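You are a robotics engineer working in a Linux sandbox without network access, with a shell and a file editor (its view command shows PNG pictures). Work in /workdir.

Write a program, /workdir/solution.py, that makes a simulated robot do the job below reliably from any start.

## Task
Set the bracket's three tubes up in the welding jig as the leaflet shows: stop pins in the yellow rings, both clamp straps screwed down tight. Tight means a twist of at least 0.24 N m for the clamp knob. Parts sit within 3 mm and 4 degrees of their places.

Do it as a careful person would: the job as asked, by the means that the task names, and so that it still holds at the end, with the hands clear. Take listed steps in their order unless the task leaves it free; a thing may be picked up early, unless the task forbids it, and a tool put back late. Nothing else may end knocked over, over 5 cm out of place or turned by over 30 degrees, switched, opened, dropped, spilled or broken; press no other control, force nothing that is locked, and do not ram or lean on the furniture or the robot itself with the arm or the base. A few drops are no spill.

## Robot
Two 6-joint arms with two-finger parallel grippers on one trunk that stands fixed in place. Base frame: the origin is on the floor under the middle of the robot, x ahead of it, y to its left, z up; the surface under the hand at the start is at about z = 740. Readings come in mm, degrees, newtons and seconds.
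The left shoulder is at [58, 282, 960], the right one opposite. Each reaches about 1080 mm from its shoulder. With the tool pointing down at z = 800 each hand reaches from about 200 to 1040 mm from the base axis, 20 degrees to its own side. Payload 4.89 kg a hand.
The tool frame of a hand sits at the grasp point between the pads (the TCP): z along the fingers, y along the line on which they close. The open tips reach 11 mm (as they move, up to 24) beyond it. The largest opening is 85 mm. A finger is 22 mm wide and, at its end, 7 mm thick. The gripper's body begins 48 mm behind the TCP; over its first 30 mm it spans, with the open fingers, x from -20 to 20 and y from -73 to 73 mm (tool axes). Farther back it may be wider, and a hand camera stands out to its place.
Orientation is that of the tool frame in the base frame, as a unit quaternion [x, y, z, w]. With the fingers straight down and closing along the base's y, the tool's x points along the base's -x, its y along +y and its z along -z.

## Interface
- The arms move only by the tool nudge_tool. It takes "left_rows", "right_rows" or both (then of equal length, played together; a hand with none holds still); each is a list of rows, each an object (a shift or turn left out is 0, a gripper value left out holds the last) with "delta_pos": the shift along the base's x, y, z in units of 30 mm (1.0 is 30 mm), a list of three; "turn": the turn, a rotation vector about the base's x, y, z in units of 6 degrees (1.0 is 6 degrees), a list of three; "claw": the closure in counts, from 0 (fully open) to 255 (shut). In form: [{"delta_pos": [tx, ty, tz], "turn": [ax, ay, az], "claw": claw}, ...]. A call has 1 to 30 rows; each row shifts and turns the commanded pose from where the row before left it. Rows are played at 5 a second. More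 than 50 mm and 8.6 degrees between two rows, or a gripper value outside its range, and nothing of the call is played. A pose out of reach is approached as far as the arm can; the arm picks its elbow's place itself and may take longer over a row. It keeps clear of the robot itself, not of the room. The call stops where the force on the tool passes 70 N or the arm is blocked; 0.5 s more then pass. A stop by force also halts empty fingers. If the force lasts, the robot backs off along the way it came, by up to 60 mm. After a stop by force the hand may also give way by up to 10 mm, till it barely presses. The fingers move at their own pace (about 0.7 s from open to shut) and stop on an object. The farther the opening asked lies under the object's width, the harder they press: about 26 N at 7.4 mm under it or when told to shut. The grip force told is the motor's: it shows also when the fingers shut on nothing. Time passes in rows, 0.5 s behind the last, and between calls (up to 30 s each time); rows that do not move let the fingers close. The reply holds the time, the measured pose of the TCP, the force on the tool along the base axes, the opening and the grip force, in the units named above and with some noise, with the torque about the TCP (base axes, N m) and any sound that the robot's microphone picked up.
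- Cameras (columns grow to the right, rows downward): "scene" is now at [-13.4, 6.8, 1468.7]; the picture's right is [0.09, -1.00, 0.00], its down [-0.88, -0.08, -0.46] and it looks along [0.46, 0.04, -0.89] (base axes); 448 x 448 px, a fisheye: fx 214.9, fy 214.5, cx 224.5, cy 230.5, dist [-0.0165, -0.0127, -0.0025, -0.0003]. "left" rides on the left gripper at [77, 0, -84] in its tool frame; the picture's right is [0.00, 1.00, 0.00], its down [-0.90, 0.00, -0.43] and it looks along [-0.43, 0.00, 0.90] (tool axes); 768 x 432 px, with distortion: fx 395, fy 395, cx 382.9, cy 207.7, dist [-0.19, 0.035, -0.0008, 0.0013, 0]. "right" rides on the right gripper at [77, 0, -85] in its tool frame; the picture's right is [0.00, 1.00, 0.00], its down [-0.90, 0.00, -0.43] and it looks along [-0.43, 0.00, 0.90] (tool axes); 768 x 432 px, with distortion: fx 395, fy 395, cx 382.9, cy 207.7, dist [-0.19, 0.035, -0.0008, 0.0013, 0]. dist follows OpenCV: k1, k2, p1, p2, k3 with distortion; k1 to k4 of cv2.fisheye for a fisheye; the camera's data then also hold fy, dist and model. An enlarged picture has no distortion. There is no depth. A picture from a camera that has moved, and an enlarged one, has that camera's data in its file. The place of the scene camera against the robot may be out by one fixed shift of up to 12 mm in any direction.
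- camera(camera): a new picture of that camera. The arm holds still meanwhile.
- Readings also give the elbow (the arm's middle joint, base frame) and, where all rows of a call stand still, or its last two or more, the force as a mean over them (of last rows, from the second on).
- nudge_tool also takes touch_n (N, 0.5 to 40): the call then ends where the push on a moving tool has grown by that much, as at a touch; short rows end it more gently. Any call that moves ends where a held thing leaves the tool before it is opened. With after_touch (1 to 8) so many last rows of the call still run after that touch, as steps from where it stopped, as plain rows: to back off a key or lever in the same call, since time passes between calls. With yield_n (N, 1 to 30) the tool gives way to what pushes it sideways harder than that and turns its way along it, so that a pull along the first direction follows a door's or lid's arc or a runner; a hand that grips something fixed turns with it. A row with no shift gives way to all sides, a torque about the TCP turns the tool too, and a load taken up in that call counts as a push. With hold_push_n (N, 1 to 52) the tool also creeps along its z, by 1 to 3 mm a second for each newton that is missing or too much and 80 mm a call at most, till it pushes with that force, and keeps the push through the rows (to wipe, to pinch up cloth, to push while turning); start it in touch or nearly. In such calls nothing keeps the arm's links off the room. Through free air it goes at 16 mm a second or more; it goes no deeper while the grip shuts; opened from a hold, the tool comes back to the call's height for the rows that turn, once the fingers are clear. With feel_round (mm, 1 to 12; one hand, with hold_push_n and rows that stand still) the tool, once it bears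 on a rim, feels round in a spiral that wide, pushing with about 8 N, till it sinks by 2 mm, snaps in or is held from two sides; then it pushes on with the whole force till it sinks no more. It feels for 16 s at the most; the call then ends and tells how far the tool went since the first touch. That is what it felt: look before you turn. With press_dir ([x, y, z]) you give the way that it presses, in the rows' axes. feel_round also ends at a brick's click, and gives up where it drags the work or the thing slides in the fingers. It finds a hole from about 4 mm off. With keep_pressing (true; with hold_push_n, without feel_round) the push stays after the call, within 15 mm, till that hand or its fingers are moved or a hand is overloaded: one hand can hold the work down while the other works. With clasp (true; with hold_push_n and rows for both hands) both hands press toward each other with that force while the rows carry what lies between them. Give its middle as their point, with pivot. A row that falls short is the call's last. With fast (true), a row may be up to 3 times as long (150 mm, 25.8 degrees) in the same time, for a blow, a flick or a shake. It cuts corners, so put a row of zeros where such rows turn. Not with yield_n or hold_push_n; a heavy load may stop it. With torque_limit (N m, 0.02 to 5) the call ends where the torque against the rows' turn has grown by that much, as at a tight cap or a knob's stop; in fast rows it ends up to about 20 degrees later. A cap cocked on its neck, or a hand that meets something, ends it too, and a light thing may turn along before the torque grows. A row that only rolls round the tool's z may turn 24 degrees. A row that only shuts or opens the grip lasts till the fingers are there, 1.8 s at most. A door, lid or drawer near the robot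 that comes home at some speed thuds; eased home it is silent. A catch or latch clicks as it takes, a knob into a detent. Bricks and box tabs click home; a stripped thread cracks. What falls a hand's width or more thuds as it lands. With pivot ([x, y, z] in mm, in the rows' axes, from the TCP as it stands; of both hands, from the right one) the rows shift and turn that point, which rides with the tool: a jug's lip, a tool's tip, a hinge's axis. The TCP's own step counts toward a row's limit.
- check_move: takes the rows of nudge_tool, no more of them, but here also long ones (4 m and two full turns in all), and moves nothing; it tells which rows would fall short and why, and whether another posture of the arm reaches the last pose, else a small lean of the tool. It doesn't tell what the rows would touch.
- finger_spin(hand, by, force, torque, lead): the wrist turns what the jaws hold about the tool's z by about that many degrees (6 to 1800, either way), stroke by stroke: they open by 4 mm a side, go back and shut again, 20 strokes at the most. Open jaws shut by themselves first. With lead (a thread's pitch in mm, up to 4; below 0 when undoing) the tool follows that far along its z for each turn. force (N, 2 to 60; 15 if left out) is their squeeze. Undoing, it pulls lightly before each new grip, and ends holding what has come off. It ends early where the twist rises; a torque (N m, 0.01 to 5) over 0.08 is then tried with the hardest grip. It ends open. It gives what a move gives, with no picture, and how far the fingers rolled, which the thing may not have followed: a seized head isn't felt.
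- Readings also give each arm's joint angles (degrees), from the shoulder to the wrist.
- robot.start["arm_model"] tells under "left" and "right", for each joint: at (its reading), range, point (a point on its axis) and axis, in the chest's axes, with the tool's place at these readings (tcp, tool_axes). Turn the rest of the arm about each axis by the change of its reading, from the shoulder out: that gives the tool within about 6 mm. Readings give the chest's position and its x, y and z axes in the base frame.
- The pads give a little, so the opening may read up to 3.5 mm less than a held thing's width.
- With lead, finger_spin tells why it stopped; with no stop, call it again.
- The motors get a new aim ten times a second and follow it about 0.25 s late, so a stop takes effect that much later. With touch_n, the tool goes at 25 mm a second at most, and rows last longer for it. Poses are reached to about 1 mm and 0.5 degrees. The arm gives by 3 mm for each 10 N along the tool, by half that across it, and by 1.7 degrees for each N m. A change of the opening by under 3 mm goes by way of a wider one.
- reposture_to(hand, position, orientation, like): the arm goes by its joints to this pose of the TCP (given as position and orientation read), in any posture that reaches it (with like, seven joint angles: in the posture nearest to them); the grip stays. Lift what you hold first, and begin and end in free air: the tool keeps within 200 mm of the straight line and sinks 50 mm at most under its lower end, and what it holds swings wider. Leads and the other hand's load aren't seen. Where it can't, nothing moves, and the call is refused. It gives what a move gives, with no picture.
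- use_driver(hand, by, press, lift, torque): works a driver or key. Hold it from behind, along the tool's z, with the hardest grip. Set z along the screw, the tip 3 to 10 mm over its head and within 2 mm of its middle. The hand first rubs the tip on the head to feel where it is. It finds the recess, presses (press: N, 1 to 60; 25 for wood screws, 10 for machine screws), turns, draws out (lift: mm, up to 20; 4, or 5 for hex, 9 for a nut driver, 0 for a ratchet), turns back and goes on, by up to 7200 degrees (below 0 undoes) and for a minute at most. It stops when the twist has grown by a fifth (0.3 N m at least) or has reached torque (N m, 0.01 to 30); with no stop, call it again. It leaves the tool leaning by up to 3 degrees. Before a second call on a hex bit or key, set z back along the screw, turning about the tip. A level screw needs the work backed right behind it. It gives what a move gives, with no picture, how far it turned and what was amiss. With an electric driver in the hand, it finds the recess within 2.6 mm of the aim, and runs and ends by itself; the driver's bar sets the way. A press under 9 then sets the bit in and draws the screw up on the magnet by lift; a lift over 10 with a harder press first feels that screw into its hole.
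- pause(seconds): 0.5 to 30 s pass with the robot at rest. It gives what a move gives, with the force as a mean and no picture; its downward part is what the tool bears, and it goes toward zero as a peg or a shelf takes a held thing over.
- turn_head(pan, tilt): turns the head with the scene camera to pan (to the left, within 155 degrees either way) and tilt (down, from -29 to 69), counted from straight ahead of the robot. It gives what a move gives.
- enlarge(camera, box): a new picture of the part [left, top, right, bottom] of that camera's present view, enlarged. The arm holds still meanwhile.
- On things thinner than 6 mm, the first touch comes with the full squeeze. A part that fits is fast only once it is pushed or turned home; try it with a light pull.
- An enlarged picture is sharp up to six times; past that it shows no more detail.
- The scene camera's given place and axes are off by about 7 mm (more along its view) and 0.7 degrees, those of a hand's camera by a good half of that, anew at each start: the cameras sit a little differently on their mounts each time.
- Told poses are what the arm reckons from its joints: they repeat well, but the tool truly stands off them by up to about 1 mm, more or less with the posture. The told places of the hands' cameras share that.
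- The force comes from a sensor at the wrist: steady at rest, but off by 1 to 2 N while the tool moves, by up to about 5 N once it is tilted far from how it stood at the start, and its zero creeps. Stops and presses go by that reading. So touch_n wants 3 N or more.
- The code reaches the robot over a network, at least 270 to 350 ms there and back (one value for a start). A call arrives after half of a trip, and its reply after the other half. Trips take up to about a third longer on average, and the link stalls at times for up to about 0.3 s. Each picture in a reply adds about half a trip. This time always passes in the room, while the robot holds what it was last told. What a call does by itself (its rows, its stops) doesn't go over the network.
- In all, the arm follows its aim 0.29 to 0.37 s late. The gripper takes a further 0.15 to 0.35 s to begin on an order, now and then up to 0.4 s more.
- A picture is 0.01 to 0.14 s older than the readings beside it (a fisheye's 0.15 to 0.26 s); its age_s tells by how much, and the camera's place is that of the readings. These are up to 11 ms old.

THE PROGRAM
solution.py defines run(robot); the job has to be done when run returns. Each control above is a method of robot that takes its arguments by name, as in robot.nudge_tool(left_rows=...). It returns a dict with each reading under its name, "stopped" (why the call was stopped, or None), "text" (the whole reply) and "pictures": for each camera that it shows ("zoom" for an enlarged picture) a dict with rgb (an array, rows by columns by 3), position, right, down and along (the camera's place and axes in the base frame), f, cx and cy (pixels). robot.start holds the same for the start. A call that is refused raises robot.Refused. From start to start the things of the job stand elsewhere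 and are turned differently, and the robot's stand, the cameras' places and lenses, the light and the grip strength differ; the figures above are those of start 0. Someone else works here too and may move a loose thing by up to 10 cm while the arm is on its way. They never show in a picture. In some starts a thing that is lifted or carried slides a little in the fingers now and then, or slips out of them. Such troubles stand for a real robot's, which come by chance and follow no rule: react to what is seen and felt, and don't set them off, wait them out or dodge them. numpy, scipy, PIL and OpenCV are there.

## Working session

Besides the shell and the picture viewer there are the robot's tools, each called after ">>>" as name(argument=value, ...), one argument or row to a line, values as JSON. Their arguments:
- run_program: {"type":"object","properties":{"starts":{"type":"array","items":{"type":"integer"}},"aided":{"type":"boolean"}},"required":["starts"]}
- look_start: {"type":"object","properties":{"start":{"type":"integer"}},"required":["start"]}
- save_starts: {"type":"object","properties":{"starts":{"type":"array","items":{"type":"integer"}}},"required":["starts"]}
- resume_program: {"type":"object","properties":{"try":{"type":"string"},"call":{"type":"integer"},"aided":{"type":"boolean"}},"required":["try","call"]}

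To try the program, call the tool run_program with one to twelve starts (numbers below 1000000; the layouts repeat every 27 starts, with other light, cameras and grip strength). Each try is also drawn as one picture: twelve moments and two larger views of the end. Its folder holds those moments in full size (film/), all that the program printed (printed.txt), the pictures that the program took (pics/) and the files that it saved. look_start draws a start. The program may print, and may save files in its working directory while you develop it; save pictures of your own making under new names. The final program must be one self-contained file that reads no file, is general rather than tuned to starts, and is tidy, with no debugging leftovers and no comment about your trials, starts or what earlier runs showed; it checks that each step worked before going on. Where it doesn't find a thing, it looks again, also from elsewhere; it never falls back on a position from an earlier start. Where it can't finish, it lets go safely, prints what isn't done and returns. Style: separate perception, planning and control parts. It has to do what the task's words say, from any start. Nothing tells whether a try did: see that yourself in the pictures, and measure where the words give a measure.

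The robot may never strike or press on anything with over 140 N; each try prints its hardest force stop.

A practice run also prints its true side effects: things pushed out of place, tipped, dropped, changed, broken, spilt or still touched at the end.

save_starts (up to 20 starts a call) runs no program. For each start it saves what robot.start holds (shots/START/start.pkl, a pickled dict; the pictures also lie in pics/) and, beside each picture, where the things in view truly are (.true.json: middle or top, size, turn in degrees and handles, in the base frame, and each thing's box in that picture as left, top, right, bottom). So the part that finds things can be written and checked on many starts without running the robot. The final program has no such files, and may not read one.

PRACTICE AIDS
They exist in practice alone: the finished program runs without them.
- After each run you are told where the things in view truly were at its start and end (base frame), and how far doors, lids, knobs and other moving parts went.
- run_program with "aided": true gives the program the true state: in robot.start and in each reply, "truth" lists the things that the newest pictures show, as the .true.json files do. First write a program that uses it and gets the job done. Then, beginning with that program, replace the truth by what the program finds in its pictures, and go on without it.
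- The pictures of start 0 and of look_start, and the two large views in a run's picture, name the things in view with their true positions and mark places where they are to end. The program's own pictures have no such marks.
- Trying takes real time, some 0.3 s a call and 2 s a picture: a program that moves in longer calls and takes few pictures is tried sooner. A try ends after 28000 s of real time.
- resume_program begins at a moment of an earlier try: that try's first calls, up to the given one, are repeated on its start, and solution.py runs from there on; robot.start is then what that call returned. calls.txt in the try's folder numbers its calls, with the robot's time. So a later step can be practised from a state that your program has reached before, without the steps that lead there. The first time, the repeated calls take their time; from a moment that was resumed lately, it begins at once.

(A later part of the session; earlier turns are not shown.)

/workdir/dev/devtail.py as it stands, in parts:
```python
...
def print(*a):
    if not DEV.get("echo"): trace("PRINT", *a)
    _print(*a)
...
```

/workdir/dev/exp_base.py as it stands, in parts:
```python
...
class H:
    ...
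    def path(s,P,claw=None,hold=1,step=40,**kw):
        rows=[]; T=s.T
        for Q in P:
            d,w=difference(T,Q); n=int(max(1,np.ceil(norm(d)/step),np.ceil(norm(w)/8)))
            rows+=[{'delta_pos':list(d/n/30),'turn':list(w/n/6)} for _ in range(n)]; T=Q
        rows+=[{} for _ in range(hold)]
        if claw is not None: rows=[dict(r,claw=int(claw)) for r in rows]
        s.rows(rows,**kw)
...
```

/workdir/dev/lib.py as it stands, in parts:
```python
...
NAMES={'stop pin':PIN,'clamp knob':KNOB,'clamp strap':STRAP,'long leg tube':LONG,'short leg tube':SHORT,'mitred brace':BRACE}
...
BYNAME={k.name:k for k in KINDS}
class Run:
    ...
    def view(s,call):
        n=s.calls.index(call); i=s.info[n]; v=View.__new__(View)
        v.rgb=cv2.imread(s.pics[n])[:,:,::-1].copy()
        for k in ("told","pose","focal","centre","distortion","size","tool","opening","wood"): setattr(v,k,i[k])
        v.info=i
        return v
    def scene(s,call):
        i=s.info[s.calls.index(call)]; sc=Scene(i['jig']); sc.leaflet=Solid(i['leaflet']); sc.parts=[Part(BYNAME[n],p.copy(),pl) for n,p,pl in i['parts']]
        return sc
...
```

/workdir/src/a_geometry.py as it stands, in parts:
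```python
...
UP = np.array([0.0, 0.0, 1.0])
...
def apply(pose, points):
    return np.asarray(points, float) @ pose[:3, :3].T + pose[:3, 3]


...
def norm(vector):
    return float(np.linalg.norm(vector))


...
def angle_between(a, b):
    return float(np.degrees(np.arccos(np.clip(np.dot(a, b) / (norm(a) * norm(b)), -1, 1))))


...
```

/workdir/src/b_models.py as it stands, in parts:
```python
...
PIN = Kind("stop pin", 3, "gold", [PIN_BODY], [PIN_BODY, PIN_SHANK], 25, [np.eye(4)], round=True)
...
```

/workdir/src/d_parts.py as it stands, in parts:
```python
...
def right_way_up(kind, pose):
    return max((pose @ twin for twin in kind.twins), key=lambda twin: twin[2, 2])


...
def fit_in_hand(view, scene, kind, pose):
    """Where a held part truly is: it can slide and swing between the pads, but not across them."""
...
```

>>> run_program(
  starts=[17,18,6,13],
  aided=true,
)

```text
start 17: the program ran to its end; ended at 1587 s after 553 calls; force stops 0; side effects: none; picture: runs/023_start17/film.png
truly, at the start (base frame, mm): long leg tube middle [815.0, 217.0, 752.0], turned -13.0 degrees; short leg tube middle [733.0, 382.0, 752.0], turned -24.0 degrees; mitred brace middle [834.0, 301.0, 752.0], turned -1.0 degrees; stop pin middle [635.0, 34.0, 764.0], turned 149.0 degrees; stop pin middle [982.0, -81.0, 764.0], turned 173.0 degrees; stop pin middle [975.0, -308.0, 764.0], turned -155.0 degrees; clamp strap middle [709.0, -185.0, 744.0], turned -19.0 degrees; clamp strap middle [754.0, -296.0, 758.0], turned 3.0 degrees; clamp knob middle [655.0, -298.0, 752.0], turned 140.0 degrees; clamp knob middle [821.0, -407.0, 752.0], turned 22.0 degrees
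truly, at the end (base frame, mm): long leg tube middle [888.0, -13.0, 768.0], turned -90.0 degrees; short leg tube middle [788.0, 100.0, 768.0], turned 0.0 degrees; mitred brace middle [831.0, 43.0, 768.0], turned -45.0 degrees; stop pin middle [813.0, 25.0, 766.0], turned -74.0 degrees; stop pin middle [763.0, 125.0, 766.0], turned -169.0 degrees; stop pin middle [913.0, -76.0, 766.0], turned -138.0 degrees; clamp strap middle [728.0, 62.0, 785.0], turned 90.0 degrees; clamp strap middle [850.0, -107.0, 785.0], turned 0.0 degrees; clamp knob middle [728.0, 62.0, 801.0], turned 104.0 degrees; clamp knob middle [850.0, -107.0, 801.0], turned 17.0 degrees
cannot upset clamp knob
upset clamp knob [ 672.  -420.1  768. ] [ 0.3 -0.5 -0.8] seen [(array([ 681.4, -430.3,  751.8]), array([ 0., -0., -1.]), 'TRUE-this [-0.4  0.3  0.2] yaw 0 tilt 180')]
upset stop pin [643.7  30.  762.2] [-0.4 -0.2 -0.9] seen [(array([649.2,  52.7, 752.2]), array([-0.8, -0.6,  0. ]), 'TRUE-this [-0.5 -0.2  0.3] yaw 0 tilt 90')]
upset brace [ 643.2 -120.   765.8] [-0.9  0.   0.5] seen [(array([ 652.6, -117.1,  752.3]), array([-0., -0.,  1.]), 'TRUE-this [-1.6  0.1  0.2] yaw -0 tilt 0')]
Trouble: the brace stuck 8 mm over its seat.
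Trouble: the brace is no longer where it was.
The bracket is set up and both knobs are tight.

start 18: the program ran to its end; ended at 1669 s after 562 calls; force stops 0; side effects: none; picture: runs/023_start18/film.png
truly, at the start (base frame, mm): long leg tube middle [854.0, 147.0, 752.0], turned -20.0 degrees; short leg tube middle [972.0, 381.0, 752.0], turned -149.0 degrees; mitred brace middle [791.0, 251.0, 752.0], turned 17.0 degrees; stop pin middle [735.0, -422.0, 764.0], turned 89.0 degrees; stop pin middle [632.0, -216.0, 764.0], turned -111.0 degrees; stop pin middle [838.0, -265.0, 764.0], turned -179.0 degrees; clamp strap middle [753.0, -244.0, 744.0], turned -4.0 degrees; clamp strap middle [758.0, -352.0, 758.0], turned -4.0 degrees; clamp knob middle [658.0, -400.0, 752.0], turned -165.0 degrees; clamp knob middle [808.0, -510.0, 752.0], turned 93.0 degrees
truly, at the end (base frame, mm): long leg tube middle [888.0, -63.0, 768.0], turned -90.0 degrees; short leg tube middle [788.0, 50.0, 768.0], turned 180.0 degrees; mitred brace middle [831.0, -6.0, 768.0], turned -44.0 degrees; stop pin middle [762.0, 76.0, 766.0], turned 125.0 degrees; stop pin middle [813.0, -25.0, 766.0], turned 36.0 degrees; stop pin middle [914.0, -125.0, 766.0], turned -169.0 degrees; clamp strap middle [728.0, 12.0, 785.0], turned 90.0 degrees; clamp strap middle [850.0, -157.0, 785.0], turned 0.0 degrees; clamp knob middle [851.0, -157.0, 801.0], turned -177.0 degrees; clamp knob middle [728.0, 13.0, 801.0], turned -156.0 degrees
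upset clamp knob [ 643.3 -289.1  757.4] [1.  0.1 0. ] seen []
upset clamp knob [673.1 190.9 767.6] [-0.6 -0.  -0.8] seen [(array([649. , 190.6, 751.4]), array([ 0., -0., -1.]), 'TRUE-this [ 1.  -0.6  0.6] yaw 0 tilt 180')]
upset stop pin [643.2  10.9 761.8] [-0.5 -0.2 -0.9] seen [(array([645.3,  29.4, 751.8]), array([-0.9, -0.5,  0. ]), 'TRUE-this [-0.4 -0.9  0.2] yaw 0 tilt 90')]
cannot upset brace
Trouble: the knob on the short tube's strap does not sit in its place.
The bracket is set up and both knobs are tight.

start 6: the program ran to its end; ended at 1473 s after 524 calls; force stops 0; side effects: none; picture: runs/023_start6/film.png
truly, at the start (base frame, mm): long leg tube middle [782.0, 267.0, 752.0], turned -165.0 degrees; short leg tube middle [765.0, 508.0, 752.0], turned -164.0 degrees; mitred brace middle [744.0, 377.0, 752.0], turned -21.0 degrees; stop pin middle [863.0, -152.0, 752.0], turned 177.0 degrees; stop pin middle [663.0, -37.0, 764.0], turned 49.0 degrees; stop pin middle [1014.0, -119.0, 764.0], turned -178.0 degrees; clamp strap middle [716.0, -140.0, 744.0], turned 7.0 degrees; clamp strap middle [697.0, -266.0, 754.0], turned 1.0 degrees; clamp knob middle [845.0, -293.0, 752.0], turned -60.0 degrees; clamp knob middle [760.0, -345.0, 752.0], turned 25.0 degrees
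truly, at the end (base frame, mm): long leg tube middle [888.0, 37.0, 768.0], turned 90.0 degrees; short leg tube middle [787.0, 150.0, 768.0], turned 180.0 degrees; mitred brace middle [831.0, 94.0, 768.0], turned -44.0 degrees; stop pin middle [814.0, 75.0, 766.0], turned -35.0 degrees; stop pin middle [763.0, 175.0, 766.0], turned 103.0 degrees; stop pin middle [913.0, -25.0, 766.0], turned -171.0 degrees; clamp strap middle [729.0, 112.0, 785.0], turned 90.0 degrees; clamp strap middle [850.0, -57.0, 785.0], turned 0.0 degrees; clamp knob middle [728.0, 112.0, 801.0], turned -76.0 degrees; clamp knob middle [850.0, -57.0, 801.0], turned 18.0 degrees
Trouble: the stop pin could not be gripped where it lay.
Trouble: the stop pin is no longer where it was.
Trouble: the long tube could not be gripped where it lay.
Trouble: the short tube could not be gripped where it lay.
Trouble: the brace could not be gripped where it lay.
Trouble: the clamp strap could not be gripped where it lay.
Trouble: the clamp knob could not be gripped where it lay.
The bracket is set up and both knobs are tight.

start 13: the program ran to its end; ended at 1630 s after 597 calls; force stops 0; side effects: none; picture: runs/023_start13/film.png
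truly, at the start (base frame, mm): long leg tube middle [822.0, 262.0, 752.0], turned 173.0 degrees; short leg tube middle [896.0, 486.0, 752.0], turned 152.0 degrees; mitred brace middle [819.0, 388.0, 752.0], turned -5.0 degrees; stop pin middle [859.0, -335.0, 764.0], turned 45.0 degrees; stop pin middle [888.0, -263.0, 764.0], turned -83.0 degrees; stop pin middle [1094.0, -167.0, 764.0], turned -17.0 degrees; clamp strap middle [809.0, -170.0, 758.0], turned -4.0 degrees; clamp strap middle [808.0, -262.0, 758.0], turned 1.0 degrees; clamp knob middle [768.0, -408.0, 752.0], turned -100.0 degrees; clamp knob middle [905.0, -163.0, 752.0], turned 46.0 degrees
truly, at the end (base frame, mm): long leg tube middle [938.0, 37.0, 768.0], turned 90.0 degrees; short leg tube middle [838.0, 150.0, 768.0], turned 179.0 degrees; mitred brace middle [881.0, 93.0, 768.0], turned -45.0 degrees; stop pin middle [863.0, 75.0, 766.0], turned 64.0 degrees; stop pin middle [963.0, -25.0, 766.0], turned -52.0 degrees; stop pin middle [813.0, 175.0, 766.0], turned 33.0 degrees; clamp strap middle [901.0, -57.0, 785.0], turned 0.0 degrees; clamp strap middle [778.0, 112.0, 785.0], turned 90.0 degrees; clamp knob middle [778.0, 112.0, 801.0], turned -110.0 degrees; clamp knob middle [900.0, -57.0, 801.0], turned 17.0 degrees
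Trouble: the stop pin could not be gripped where it lay.
Trouble: the stop pin stuck 5 mm over its seat.
Trouble: the stop pin slipped out of the fingers.
Trouble: the long tube could not be gripped where it lay.
Trouble: the short tube could not be gripped where it lay.
Trouble: the brace could not be gripped where it lay.
Trouble: the clamp strap could not be gripped where it lay.
Trouble: the clamp knob could not be gripped where it lay.
The bracket is set up and both knobs are tight.
```

```bash
cd /workdir && python dev/sum.py 023 | cut -c1-220
```

```text
===== 023_start13
[45] push stop pin [ 858.4 -334.7  771.5] right [-40.   -1.1   0. ] tilt 0
[51] PRINT Trouble: the stop pin could not be gripped where it lay.
[91] in hand True 1.0 [-0.7  0.1  1.4] [-1.3 -5.4 -0. ] jig [-0.5  0.3  0.6] TRUE-this [0.3 0.1 0.1] yaw 0 tilt 1
[97] STOP stopped in row 3 (right hand): it sank and bears again, or is held from two sides
[98] PRINT Trouble: the stop pin stuck 5 mm over its seat.
[102] STOP stopped in row 20 (right hand): the held thing left the tool
[102] PRINT Trouble: the stop pin slipped out of the fingers.
[142] push long tube [821.5 261.8 752.5] left [39.7 -4.9  0. ] tilt 0
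[149] PRINT Trouble: the long tube could not be gripped where it lay.
[184] push short tube [896.  486.4 752.5] left [-35.2  18.9   0. ] tilt 10
[191] PRINT Trouble: the short tube could not be gripped where it lay.
[224] push brace [818.8 388.9 752.5] left [39.8 -3.7  0. ] tilt 0
[230] PRINT Trouble: the brace could not be gripped where it lay.
[270] pick stop pin [709.  146.9 752.5] 0 left False 17.2 tilt 15 corr [ 0.1 -0.4 -0.1] 0.95 TRUE-this [-0.   0.8  0.1] yaw 0 tilt 90
[273] close True 0.74 [34.7 18.4 37.5 25.5] [-0.1  0.3 -0.1]
[311] push clamp strap [ 807.5 -262.3  758. ] right [  0.8 -80.    0. ] tilt 0
[316] PRINT Trouble: the clamp strap could not be gripped where it lay.
[372] sits short tube True 0.91 [-1.7  0.7  0.7] [-0.  -0.5  0.1] TRUE-this [ 0.4  0.5 -0. ] yaw -1 tilt 0
[372] sits brace True 0.97 [-0.4 -0.5  3.7] [0.6 0.2 0.4] TRUE-this [-0.2 -0.1 -0. ] yaw 0 tilt 0
[376] sits stop pin True 0.97 [ 0.3  0.9 -3. ] [-0. -0. -0.] TRUE-this [ 0.4  0.5 -0. ] yaw 0 tilt 0
[381] push clamp knob [ 904.7 -163.3  752. ] right [-35.4 -18.7   0. ] tilt 10
[387] PRINT Trouble: the clamp knob could not be gripped where it lay.
[401] in hand True 0.98 [-2.6 -0.9 -4. ] [ 0.4 -1.   3.1] jig [-0.6 -0.2  0.5] TRUE-this [-0.4 -0.2  0.5] yaw 0 tilt 1
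   screw 2166:-0.17 0.20 0.22 0.24 0.21 0.16 0.27 0.27 0.35 0.49 Fmax 11
[522] in hand True 0.94 [ 0.2 -0.1 -0.1] [-0.2  0.2 -6.2] jig [0.2 0.2 0.3] TRUE-this [-0.4 -0.3  0.5] yaw 0 tilt 1
   screw 2181:-0.21 0.20 0.21 0.29 0.37 0.47 Fmax 6
[595] sits stop pin True 0.99 [-0.6  0.6 -3.6] [-0.  0. -0.] TRUE-this [ 0.4  0.5 -0. ] yaw 0 tilt 0
[597] PRINT The bracket is set up and both knobs are tight.
===== 023_start17
[35] PRINT cannot upset clamp knob
[59] PRINT upset clamp knob [ 672.  -420.1  768. ] [ 0.3 -0.5 -0.8] seen [(array([ 681.4, -430.3,  751.8]), array([ 0., -0., -1.]), 'TRUE-this [-0.4  0.3  0.2] yaw 0 tilt 180')]
[81] PRINT upset stop pin [643.7  30.  762.2] [-0.4 -0.2 -0.9] seen [(array([649.2,  52.7, 752.2]), array([-0.8, -0.6,  0. ]), 'TRUE-this [-0.5 -0.2  0.3] yaw 0 tilt 90')]
[103] PRINT upset brace [ 643.2 -120.   765.8] [-0.9  0.   0.5] seen [(array([ 652.6, -117.1,  752.3]), array([-0., -0.,  1.]), 'TRUE-this [-1.6  0.1  0.2] yaw -0 tilt 0')]
[170] in hand True 0.96 [  0.4  -6.9 -17.7] [1.  0.2 0.1] jig [ 0.1 -0.1 -0.2] TRUE-this [-0.8  8.1  1.2] yaw 0 tilt 0
[185] placed [-0.3 -7.4  0.6] [-2.6 -2.1 -1. ]
[231] close False 0.54 [ 10.6  77.5  33.7 106.3] [ 2.5  0.7 -0.1]
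[235] in hand False 0.54 [0.3 0.1 0.3] [ 0.5  0.6 -0.4] jig [-0.1 -0.  -0.3] TRUE-this [-39.   39.7  -0.9] yaw -0 tilt 0
[240] in hand False 0.32 [0.2 0.2 0.1] [ 0.1  0.2 -0.7] jig [-0.2 -0.3 -0.5] TRUE-this [-38.1  37.   14.6] yaw 2 tilt 18
[240] PRINT Trouble: the brace stuck 8 mm over its seat.
[250] PRINT Trouble: the brace is no longer where it was.
[275] placed [-0.9  0.7  4.4] [-1.8 -0.8 -1.2]
[363] sits brace True 0.98 [-0.3 -0.3  2.9] [-0.3  0.3 -0.3] TRUE-this [-1.5  0.   0.2] yaw 0 tilt 0
[363] sits stop pin True 0.89 [ 1.2  1.  -2.6] [-0.1 -0.   0. ] TRUE-this [-0.7  0.6  0.2] yaw 0 tilt 0
[378] in hand True 0.92 [ 0.3 -0.1  0.4] [ 0.  -0.2  2.2] jig [0.3 0.4 0.7] TRUE-this [-1.7 -0.1  1.1] yaw 0 tilt 0
   screw 2182:-0.17 0.13 0.22 0.28 0.34 0.42 0.55 Fmax 9
[452] pick clamp knob [ 681.3 -430.4  751.8] 0 right False 22.2 tilt 35 corr [ 1.  -0.3 -0.1] 0.91 TRUE-this [-1.3  0.7  0.3] yaw 0 tilt 180
[455] close True 0.7 [31.3 33.1 29.9 24.9] [ 0.5 -0.2 -0.1]
   screw 2168:-0.13 0.20 0.24 0.27 0.30 0.28 0.17 0.10 0.35 0.43 Fmax 9
[552] sits stop pin True 0.97 [ 0.3  1.2 -2.5] [-0.   0.2 -0. ] TRUE-this [-0.7  0.6  0.2] yaw 0 tilt 0
[553] PRINT The bracket is set up and both knobs are tight.
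===== 023_start18
[61] PRINT upset clamp knob [ 643.3 -289.1  757.4] [1.  0.1 0. ] seen []
[84] PRINT upset clamp knob [673.1 190.9 767.6] [-0.6 -0.  -0.8] seen [(array([649. , 190.6, 751.4]), array([ 0., -0., -1.]), 'TRUE-this [ 1.  -0.6  0.6] yaw 0 tilt 180')]
[106] PRINT upset stop pin [643.2  10.9 761.8] [-0.5 -0.2 -0.9] seen [(array([645.3,  29.4, 751.8]), array([-0.9, -0.5,  0. ]), 'TRUE-this [-0.4 -0.9  0.2] yaw 0 tilt 90')]
[112] PRINT cannot upset brace
[175] in hand True 0.74 [-0.1 -0.  -0.5] [-0.2 -0.   0.1] jig [ 0.1 -0.  -0.2] TRUE-this [-0.1 -1.6  1.5] yaw -0 tilt 0
[234] in hand True 0.9 [-0.2  1.1  0.1] [-0.1  0.1 -0.5] jig [ 0.4  0.3 -0.5] TRUE-this [ 0.1 -1.9  0.9] yaw 1 tilt 0
[244] placed [-1.6  0.8  1. ] [-0.4 -1.5 -2.1]
[262] pick stop pin [645.4  29.4 751.8] 0 left True 12.4 tilt 50 corr [ 1.4  1.3 -0.3] 0.88 TRUE-this [-1.9 -2.3  0.5] yaw 0 tilt 90
[335] sits short tube True 0.91 [-1.8  0.4  2.2] [-0.1 -0.1 -0. ] TRUE-this [-0.1 -0.9  0.6] yaw -0 tilt 0
[335] sits brace True 0.99 [-0.5 -0.4  3.7] [-0.2  0.   0.4] TRUE-this [-0.8 -0.6  0.6] yaw 1 tilt 0
[339] sits stop pin True 0.95 [ 0.9  0.8 -2.5] [-0.1 -0.  -0. ] TRUE-this [-0.2 -0.9  0.6] yaw 0 tilt 0
[345] pick clamp knob [ 643.8 -285.9  757.3] 0 right True 8.8 tilt 40 corr [ 0.1  0.4 -0.1] 0.78 TRUE-this [ 0.1 -0.5  0.3] yaw 0 tilt 90
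[351] in hand True 0.75 [0.2 0.2 0.9] [-0.   0.2 -5.4] jig [0. 0. 0.] TRUE-this [-0.3  0.2 -0. ] yaw 0 tilt 0
   screw 2171:-0.04 0.16 0.27 0.34 0.47 Fmax 10
[424] pick clamp knob [649.7 190.8 751.4] 0 left False 21.7 tilt 35 corr [-0.3  0.   0.1] 0.98 TRUE-this [ 0.6 -0.9  0.5] yaw 0 tilt 180
[441] pick clamp knob [643.8 190.8 757.4] 0 left True 8.8 tilt 50 corr [ 0.4  2.1 -0.2] 0.94 TRUE-this [-0.2 -0.9  0.3] yaw 0 tilt 90
[444] close False 0.6 [29.8 35.4 29.5 24. ] [-0.3  0.2 -0.1]
[448] in hand True 0.84 [ 9.7 -2.2 -6.2] [ 2.8 10.6 -9.2] jig [ 0.4  0.1 -0. ] TRUE-this [-8.9  1.9  5.3] yaw 0 tilt 0
[454] STOP stopped in row 3 (left hand): it sank and bears again, or is held from two sides
[454] placed [-6.5 -0.6 -6.3] [ 0.8 -1.7  0.2]
[461] sits clamp knob False 0.0 [0. 0. 0.] [-0. -0. 48.] TRUE-this [-53.2  27.6 -53.4] yaw 0 tilt 13
[465] sits clamp knob False 0.0 [-0.7 -1.2 -0. ] [ 0.  -0.   2.8] TRUE-this [-53.2  27.6 -53.4] yaw 0 tilt 13
[465] PRINT Trouble: the knob on the short tube's strap does not sit in its place.
[477] pick clamp knob [675.1  41.4 753.8] 12 right True 1.9 tilt 12 corr [0.  0.2 0.1] 0.99 TRUE-this [-0.1 -0.6  0.1] yaw 0 tilt 13
   screw 2171:-0.17 0.16 0.19 0.24 0.16 0.30 0.40 0.41 0.51 Fmax 9
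[561] sits short tube True 0.95 [-2.1  0.5  0.2] [-0.4 -1.  -0.1] TRUE-this [-0.1 -0.9  0.6] yaw -0 tilt 0
[561] sits stop pin True 0.98 [ 0.7  1.  -3.1] [-0.1 -0.1 -0. ] TRUE-this [-0.2 -0.9  0.6] yaw 0 tilt 0
[562] PRINT The bracket is set up and both knobs are tight.
===== 023_start6
[45] push stop pin [663.3 -37.  771.4] left [-39.9   2.5   0. ] tilt 0
[53] PRINT Trouble: the stop pin could not be gripped where it lay.
[58] PRINT Trouble: the stop pin is no longer where it was.
[93] close False 0.71 [25.1 16.3 28.1 19.5] [ 1.  -0.1  0.2]
[112] push long tube [782.6 266.7 752.4] left [38.7 10.2  0. ] tilt 0
[118] PRINT Trouble: the long tube could not be gripped where it lay.
[152] push short tube [765.9 508.3 752.4] left [38.4 11.   0. ] tilt 0
[159] PRINT Trouble: the short tube could not be gripped where it lay.
[194] push brace [744.1 378.5 752.4] left [ 37.3 -14.5   0. ] tilt 0
[200] PRINT Trouble: the brace could not be gripped where it lay.
[239] pick stop pin [ 863.5 -158.7  752.4] 0 right False 13.4 tilt 0 corr [-0.5  0.2 -0.1] 0.99 TRUE-this [-0.4 -0.6 -0.3] yaw 0 tilt 90
[281] push clamp strap [ 697.  -264.7  754.2] right [  0.9 -40.    0. ] tilt 0
[288] PRINT Trouble: the clamp strap could not be gripped where it lay.
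[342] sits short tube True 0.93 [-1.9  0.6  0.8] [-0.1  0.1  0.2] TRUE-this [-0.3 -0.1  0.1] yaw 0 tilt 0
[347] push clamp knob [ 759.9 -344.4  751.9] right [39.7  5.1  0. ] tilt 0
[353] PRINT Trouble: the clamp knob could not be gripped where it lay.
   screw 2180:-0.09 0.11 0.13 0.20 0.24 0.28 0.39 0.50 Fmax 12
   screw 2178:-0.17 0.20 0.23 0.22 0.36 0.32 0.51 Fmax 12
[524] PRINT The bracket is set up and both knobs are tight.
```

```bash
cd /workdir && cat dev/q5.py; cat dev/calls.py; python dev/calls.py 023_start13 84 103 | cut -c1-250; sed -n '/^\[8[0-9]\]/,/^\[12[0-9]\]/p' runs/023_start13/trace.txt | cut -c1-200
```

```text
exec(open('/workdir/dev/lib.py').read())
ims=[]
for a in sys.argv[1:]:
    d,c=a.split(':'); R=Run(d); c=int(c); v=R.view(c); sc=R.scene(c); k,P=BYNAME[v.info['load'][0]],v.info['load'][1]
    m=fit_in_hand(v,sc,k,P); print(a,k.name,m.good,m.seen,m.found,*difference(P,m.pose))
    im=v.rgb[:,:,::-1].copy(); draw(im,v,k,P); draw(im,v,k,m.pose,col=(255,255,0))
    lk=cv2.cvtColor((v.likeness[k.colour]*255).astype(np.uint8),cv2.COLOR_GRAY2BGR)
    F=Fitter([v],sc); F.screens=[]; E=F.edges(k,P,v,2.5); pts,n,l,px,off,cr=E.points,E.normals,E.lengths,E.pixel,E.offsets,E.crossed
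    for q,ok in zip(v.project(pts),cr): cv2.circle(lk,tuple(np.round(q).astype(int).tolist()),2,(0,255,0) if ok else (0,0,255),-1)
    ims+=[im[:,134:634],lk[:,134:634]]
tile(ims,4)
import pickle,sys,numpy as np
np.set_printoptions(suppress=True,precision=1,linewidth=250)
s,l=pickle.load(open('/workdir/runs/'+sys.argv[1]+'/log.pkl','rb')); a,b=int(sys.argv[2]),int(sys.argv[3])
last={}
for i,(n,k,r) in enumerate(l,1):
    if n=='camera':
        if a<=i<=b: print(i,'camera',k)
        continue
    h='left' if 'left_rows' in k or k.get('hand')=='left' else 'right'
    p=np.array(r[h+'_position'])
    if a<=i<=b:
        rows=k.get(h+'_rows',[]); d=sum((np.array(x.get('delta_pos',[0,0,0]))*30 for x in rows),np.zeros(3)); t=sum((np.array(x.get('turn',[0,0,0]))*6 for x in rows),np.zeros(3))
        print(i,h[0],n[:5],len(rows),'cmd',d,t,{x:y for x,y in k.items() if 'rows' not in x},[x['claw'] for x in rows if 'claw' in x][:1],'got',p-last.get(h,p),'at',p,'F',r[h+'_wrist_force'],'T',r[h+'_torque'],'w',r[h+'_gripper_width'],'j6',r[h+'_joint angles'][-1],(r['stopped'] or '')[:60].replace('stopped in ',''))
        if 'text' in sys.argv: print('     ',r['text'][:600])
    for h in ('left','right'): last[h]=np.array(r[h+'_position'])
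84 r nudge 2 cmd [0.9 1.2 0.1] [ 0.  -0.3 -0.6] {} [] got [ 1.   1.3 -0.1] at [ 754.2 -354.   821.9] F [-1.9, -0.5, 0.1] T [0.05, -0.22, 0.01] w 38.9 j6 -16.5 
85 r nudge 18 cmd [ 44.2   8.4 -53.6] [0. 0. 0.] {'touch_n': 4.0} [] got [ 44.7   9.2 -53.4] at [ 798.9 -344.8  768.5] F [-2.1, -0.4, 1.1] T [0.03, -0.15, 0.0] w 38.9 j6 -15.2 
86 camera {'camera': 'right'}
87 r nudge 1 cmd [0. 0. 0.] [0. 0. 0.] {} [255] got [-0.2 -0.1  0. ] at [ 798.7 -344.9  768.5] F [-2.9, -0.9, 0.6] T [0.05, -0.3, -0.01] w 24.8 j6 -15.2 
88 r nudge 5 cmd [ 0.4  0.8 16. ] [-0.2 -0.2 -0.1] {'touch_n': 15.0} [] got [ 1.5  0.6 15.6] at [ 800.2 -344.3  784.1] F [-2.1, -0.3, -1.8] T [0.04, -0.24, -0.01] w 24.8 j6 -15.1 
89 r nudge 30 cmd [ 22.3 441.7  96.5] [-101.8   -0.3   97.9] {} [] got [ 21.3 442.5  96.6] at [821.5  98.2 880.7] F [-2.9, 0.5, -0.6] T [-0.01, -0.2, 0.01] w 24.8 j6 -121.5 
90 r nudge 6 cmd [-24.   81.9  -1.4] [-16.    0.1  13.1] {} [] got [-23.2  81.   -1.6] at [798.3 179.2 879.1] F [-2.9, -0.2, -0.5] T [0.06, -0.15, 0.07] w 24.8 j6 -137.1 
91 camera {'camera': 'right'}
92 r nudge 2 cmd [ 0.1 -0.6  0.5] [ 1.2  5.2 -0. ] {} [] got [ 0.3 -1.1  1. ] at [798.6 178.1 880.1] F [-2.4, -0.4, -1.1] T [0.07, -0.19, 0.07] w 24.8 j6 -135.9 
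93 r nudge 18 cmd [  0.    0.  -71.4] [0. 0. 0.] {'touch_n': 5.0} [] got [  0.   -0.1 -72.3] at [798.6 178.  807.8] F [-2.2, -0.9, -0.9] T [0.12, -0.15, 0.13] w 24.8 j6 -135.9 
94 r nudge 2 cmd [-0.2  0.6  0.4] [ 0.3  0.3 -0.5] {} [] got [-0.8  1.3  0.5] at [797.8 179.3 808.3] F [-2.1, -0.4, -0.5] T [0.08, -0.1, 0.07] w 24.8 j6 -134.9 
95 r nudge 2 cmd [ 0.6 -0.7 -0.1] [-0.4 -0.1  0.1] {} [] got [ 1.3 -0.4 -0.3] at [799.1 178.9 808. ] F [-2.5, 0.1, -0.8] T [0.02, -0.18, 0.03] w 24.8 j6 -135.1 
96 r nudge 16 cmd [  0.   0. -22.] [0. 0. 0.] {'touch_n': 5.0} [] got [-0.7 -0.5 -6.7] at [798.4 178.4 801.3] F [-2.0, 0.4, 0.9] T [-0.01, -0.21, 0.02] w 24.8 j6 -135.1 row 9 (right hand): the force on the tool changed
97 r nudge 3 cmd [0. 0. 0.] [0. 0. 0.] {'hold_push_n': 7, 'feel_round': 4, 'press_dir': [0, 0, -1]} [] got [ 4.4  0.  -8.5] at [802.8 178.4 792.8] F [-2.0, -0.8, 1.3] T [0.01, -0.26, 0.04] w 24.8 j6 -135.5 row 3 (right hand): it sank and bears again,
98 camera {'camera': 'right'}
99 r nudge 8 cmd [ 0.  0. 30.] [0. 0. 0.] {'touch_n': 15.0} [] got [ 0.7 -0.7 29.9] at [803.5 177.7 822.7] F [-2.4, -0.8, -1.0] T [0.11, -0.17, 0.1] w 24.8 j6 -135.5 
100 r nudge 30 cmd [-72.   -3.9  58.5] [  88.6   41.1 -111.2] {} [] got [-72.1  -3.1  59.4] at [731.4 174.6 882.1] F [0.0, -0.4, -1.8] T [0.06, -0.01, 0.02] w 24.8 j6 3.0 
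101 r nudge 22 cmd [-34.6  10.3  -1.9] [ 22.7  71.8 -83.5] {} [] got [-34.8   9.9  -2.4] at [696.6 184.5 879.7] F [0.9, 0.4, -2.5] T [0.0, 0.08, 0.12] w 24.8 j6 102.2 
102 r nudge 30 cmd [  0.    0.  -98.1] [0. 0. 0.] {'touch_n': 5.0} [] got [ -0.1   0.1 -71.9] at [696.5 184.6 807.8] F [0.3, 0.3, -1.1] T [0.03, 0.03, 0.07] w 0.0 j6 102.2 row 20 (right hand): the held thing left the tool
103 r nudge 1 cmd [0. 0. 0.] [0. 0. 0.] {} [228] got [ 0.1  0.  -0.2] at [696.6 184.6 807.6] F [0.4, 0.4, -1.4] T [0.06, 0.04, 0.07] w 9.9 j6 102.2 
[83] pick stop pin [ 811.4 -344.1  752.5] 0 right True 11.0 tilt 40 corr [ 1.2  1.2 -0.2] 1.0 TRUE-this [-0.5 -0.4  0.2] yaw 0 tilt 90
[86] close True 0.8 [27.4 16.3 30.6 19.4] [1.2 0.3 0. ]
[91] in hand True 1.0 [-0.7  0.1  1.4] [-1.3 -5.4 -0. ] jig [-0.5  0.3  0.6] TRUE-this [0.3 0.1 0.1] yaw 0 tilt 1
[97] STOP stopped in row 3 (right hand): it sank and bears again, or is held from two sides; the commanded pose is now the measured one
[98] in hand True 0.99 [ 0.9 -0.3  0.1] [ 0.1  0.4 -0. ] jig [-0.4  0.3  0.4] TRUE-this [-1.5  0.2 -0.1] yaw 0 tilt 11
[98] PRINT Trouble: the stop pin stuck 5 mm over its seat.
[102] STOP stopped in row 20 (right hand): the held thing left the tool; the commanded pose is now the measured one
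[102] PRINT Trouble: the stop pin slipped out of the fingers.
[105] == stop pin for the short tube 289.5
[117] pick stop pin [1092.7 -167.4  771.5] 0 right True 11.1 tilt 40 corr [ 0.4  0.5 -0.1] 1.0 TRUE-this [ 0.9 -0.1  0. ] yaw 0 tilt 0
[120] close True 0.99 [37.3 22.6 37.3 21.9] [ 0.6  0.2 -0. ]
```

```bash
cd /workdir && python dev/q5.py 023_start17:170 023_start18:448 023_start17:235 023_start13:91
```

```text
023_start17:170 long tube True [ 24.   96.3   0.  119.7] [ 24.   94.9   0.  111.7] [  0.4  -6.9 -17.7] [1.  0.2 0.1]
023_start18:448 clamp knob True [19.3 38.8 20.4 31.3] [14.4 36.8 12.6 28.7] [ 9.7 -2.2 -6.2] [ 2.8 10.6 -9.2]
023_start17:235 brace False [10.5 48.1 33.7 85.1] [ 0.  29.4  1.2 65.3] [0.3 0.1 0.3] [ 0.5  0.6 -0.4]
023_start13:91 stop pin True [20.9  0.  20.7 19.5] [20.9  0.  20.7 19.5] [-0.7  0.1  1.4] [-1.3 -5.4 -0. ]
```

View /workdir/dev/t1.png

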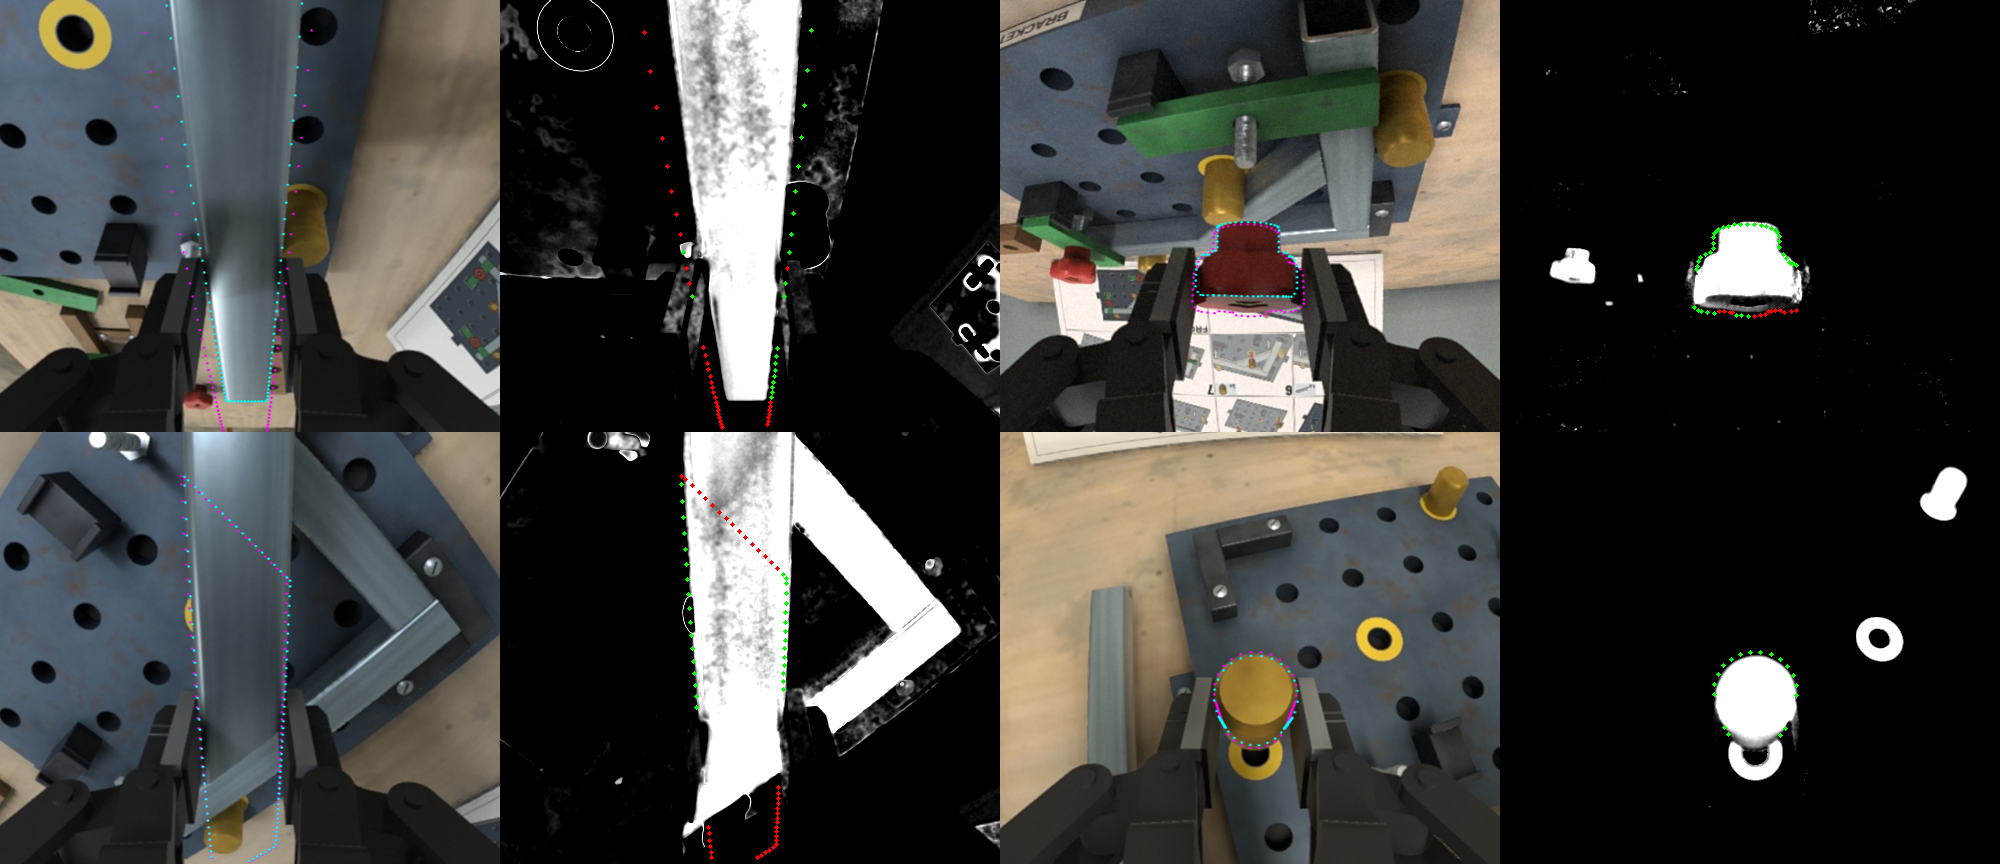

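```bash
cd /workdir && cat > dev/inhand.py <<'E'
"""collects the in-hand views of runs, and scores variants of fit_in_hand"""
exec(open('/workdir/dev/lib.py').read())
def cases(pats):
    for pat in pats:
        for d in sorted(glob.glob('/workdir/runs/'+pat)):
            if not os.path.exists(d+'/views.pkl'): continue
            R=Run(d)
            for i in R.info:
                if i['load'] and i['truth']:
                    k,P=BYNAME[i['load'][0]],i['load'][1]
                    c=[t for t in i['truth'] if NAMES.get(t['name']) is k]
                    if not c: continue
                    X=apply(P,(0,0,-7)) if k is PIN else P[:3,3]
                    t=min(c,key=lambda t:norm(np.array(t['centre'])-X)); ctr=np.array(t['centre'],float); ctr[2]=np.mean(t['foot_top_z'])
                    yield d.split('/')[-1]+':'+str(i['call']),R.view(i['call']),R.scene(i['call']),k,P,ctr,t['tilt']
def error(k,P,ctr,tilt):
    X=apply(P,(0,0,-7)) if k is PIN else P[:3,3]
    return ctr-X, angle_between(right_way_up(k,P)[:3,2],UP)-tilt
if __name__=='__main__':
    E=[]
    for name,v,sc,k,P,ctr,tilt in cases(sys.argv[1:]):
        m=fit_in_hand(v,sc,k,P); e0,t0=error(k,P,ctr,tilt); e,t=error(k,m.pose,ctr,tilt); E.append(np.r_[e,t])
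        if not m.good or norm(e)>2.2 or abs(t)>2.5 or norm(e0)>2.5 or abs(t0)>2.5: print(name,k.name,m.good,round(m.share,2),'before',e0,round(t0,1),'after',e,round(t,1),flush=True)
    E=np.array(E); print(len(E),'median abs',np.median(np.abs(E),0).round(2).tolist(),'p95',np.percentile(np.abs(E),95,0).round(2).tolist())
E
(python dev/inhand.py '018*' '019*' '020*' > /tmp/a.txt &  python dev/inhand.py '021*' '022*' '023*' > /tmp/b.txt; wait); cat /tmp/a.txt /tmp/b.txt
```

```text
018_start0:101 long tube True 0.83 before [-0.7 -2.5  0.1] 0.3 after [-0.5 -2.5  0.3] 0.4
018_start6:262 clamp strap True 1.0 before [ 0.3 -0.   0.1] -2.7 after [-0.1 -0.6  0.1] -2.7
019_start12:205 stop pin True 1.0 before [-0.5  0.7  0.7] 0.2 after [-2.1 -0.1  2.5] 4.8
019_start12:282 clamp knob True 0.9 before [-2.   0.2  0.5] -1.0 after [-2.1  0.6  0.5] -1.0
019_start13:229 stop pin True 0.99 before [0.6 0.5 0.3] 0.1 after [ 0.1 -0.7  1.5] 3.6
019_start15:59 stop pin True 1.0 before [ 0.4  0.9 -4. ] -0.7 after [ 1.1  1.2 -1.6] 1.2
019_start15:110 long tube True 0.82 before [-0.3 -0.9 -2.9] -0.8 after [ 0.2 -1.4  1.3] 0.3
019_start23:307 clamp strap True 1.0 before [-0.3  0.7  0.4] -2.7 after [-0.5 -0.1  0.4] -2.7
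020_start14:132 long tube True 0.83 before [-0.1 -0.1  0.3] 0.3 after [-0.8  1.8  4.3] 0.9
020_start14:223 stop pin True 0.96 before [-0.6  0.5  2.1] -0.8 after [-0.6  0.7  2.2] -0.8
020_start14:304 clamp knob True 0.92 before [-2.2 -1.2  0.4] -0.7 after [-2.3 -1.   0.2] -0.6
020_start21:217 clamp strap True 0.92 before [-0.7  0.4 -0.8] -13.6 after [-0.5  1.2 -0.8] -13.3
020_start5:169 brace True 0.95 before [ 0.3 -1.2 -0.7] 0.1 after [ 0.9 -1.9 -0.9] 0.6
020_start5:284 clamp knob True 0.98 before [-1.8 -0.6  1. ] -0.8 after [-2.2 -0.5  0.5] -0.5
020_start8:58 stop pin True 0.99 before [-2.3 -1.1 -1.5] 0.1 after [-2.1 -0.8 -1.3] 0.1
020_start8:86 stop pin True 1.0 before [-2.3 -2.  -1.1] 0.3 after [-2.1 -1.6 -1.1] 0.4
020_start8:204 stop pin True 1.0 before [-1.8 -1.1 -0.9] -0.9 after [-1.9 -0.7 -0.9] -0.7
020_start8:230 clamp strap True 0.99 before [-2.4 -0.7 -2.3] -1.7 after [-1.5 -0.6 -1.6] -0.9
020_start8:287 clamp knob True 0.97 before [-1.9 -0.9 -0.6] -0.8 after [-2.2 -1.  -0.8] -0.7
176 median abs [0.61, 0.49, 0.37, 0.37] p95 [1.91, 1.43, 1.52, 1.02]
021_start22:54 stop pin True 0.98 before [-1.4 -1.4 -0.2] 0.1 after [-1.6 -1.6 -0.5] 0.3
021_start25:221 clamp strap True 0.99 before [-1.6  1.5 -1.6] 0.1 after [-0.8  0.9 -0.7] 0.9
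021_start25:294 clamp strap True 1.0 before [-1.3  1.2 -1.8] -2.8 after [-1.5  0.6 -1.5] -2.7
021_start25:324 clamp knob True 0.77 before [-1.5 -0.3 -2.9] -0.9 after [-0.1  0.  -2.2] -0.9
021_start9:87 stop pin True 0.93 before [-0.9 -0.4 -3.2] 0.3 after [-0.1 -0.  -2.9] 0.7
023_start13:91 stop pin True 1.0 before [ 0.2 -0.   1.5] -0.7 after [0.3 0.1 0.1] 4.3
023_start13:98 stop pin True 0.99 before [-0.6 -0.1  0. ] -9.7 after [-1.5  0.2 -0.1] -10.0
023_start13:401 clamp knob True 0.98 before [-3.  -1.1 -3.5] -0.9 after [-0.4 -0.2  0.5] -0.0
023_start17:170 long tube True 0.96 before [ -0.4   1.2 -16.5] 0.1 after [-0.8  8.1  1.2] 1.1
023_start17:235 brace False 0.54 before [-38.7  39.8  -0.6] 0.2 after [-39.   39.7  -0.9] 0.6
023_start17:240 brace False 0.32 before [-37.9  37.2  14.7] -17.8 after [-38.1  37.   14.6] -17.6
023_start17:264 brace True 0.89 before [ 0.2  0.9 -3.2] 0.5 after [ 0.7  0.2 -3. ] 0.3
023_start17:269 brace True 0.91 before [ 0.3 -0.6 -3.5] 0.4 after [ 0.  -0.5 -3. ] 1.0
023_start18:175 long tube True 0.74 before [-0.2 -1.6  1.1] 0.3 after [-0.1 -1.6  1.5] 0.4
023_start18:270 stop pin True 0.96 before [-0.7 -0.9  2.6] -0.8 after [-0.6 -1.   2.8] -0.7
023_start18:448 clamp knob True 0.84 before [ 0.7 -0.3 -0.9] 0.2 after [-8.9  1.9  5.3] 11.0
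134 median abs [0.5, 0.47, 0.33, 0.4] p95 [1.57, 1.67, 2.02, 1.04]
```

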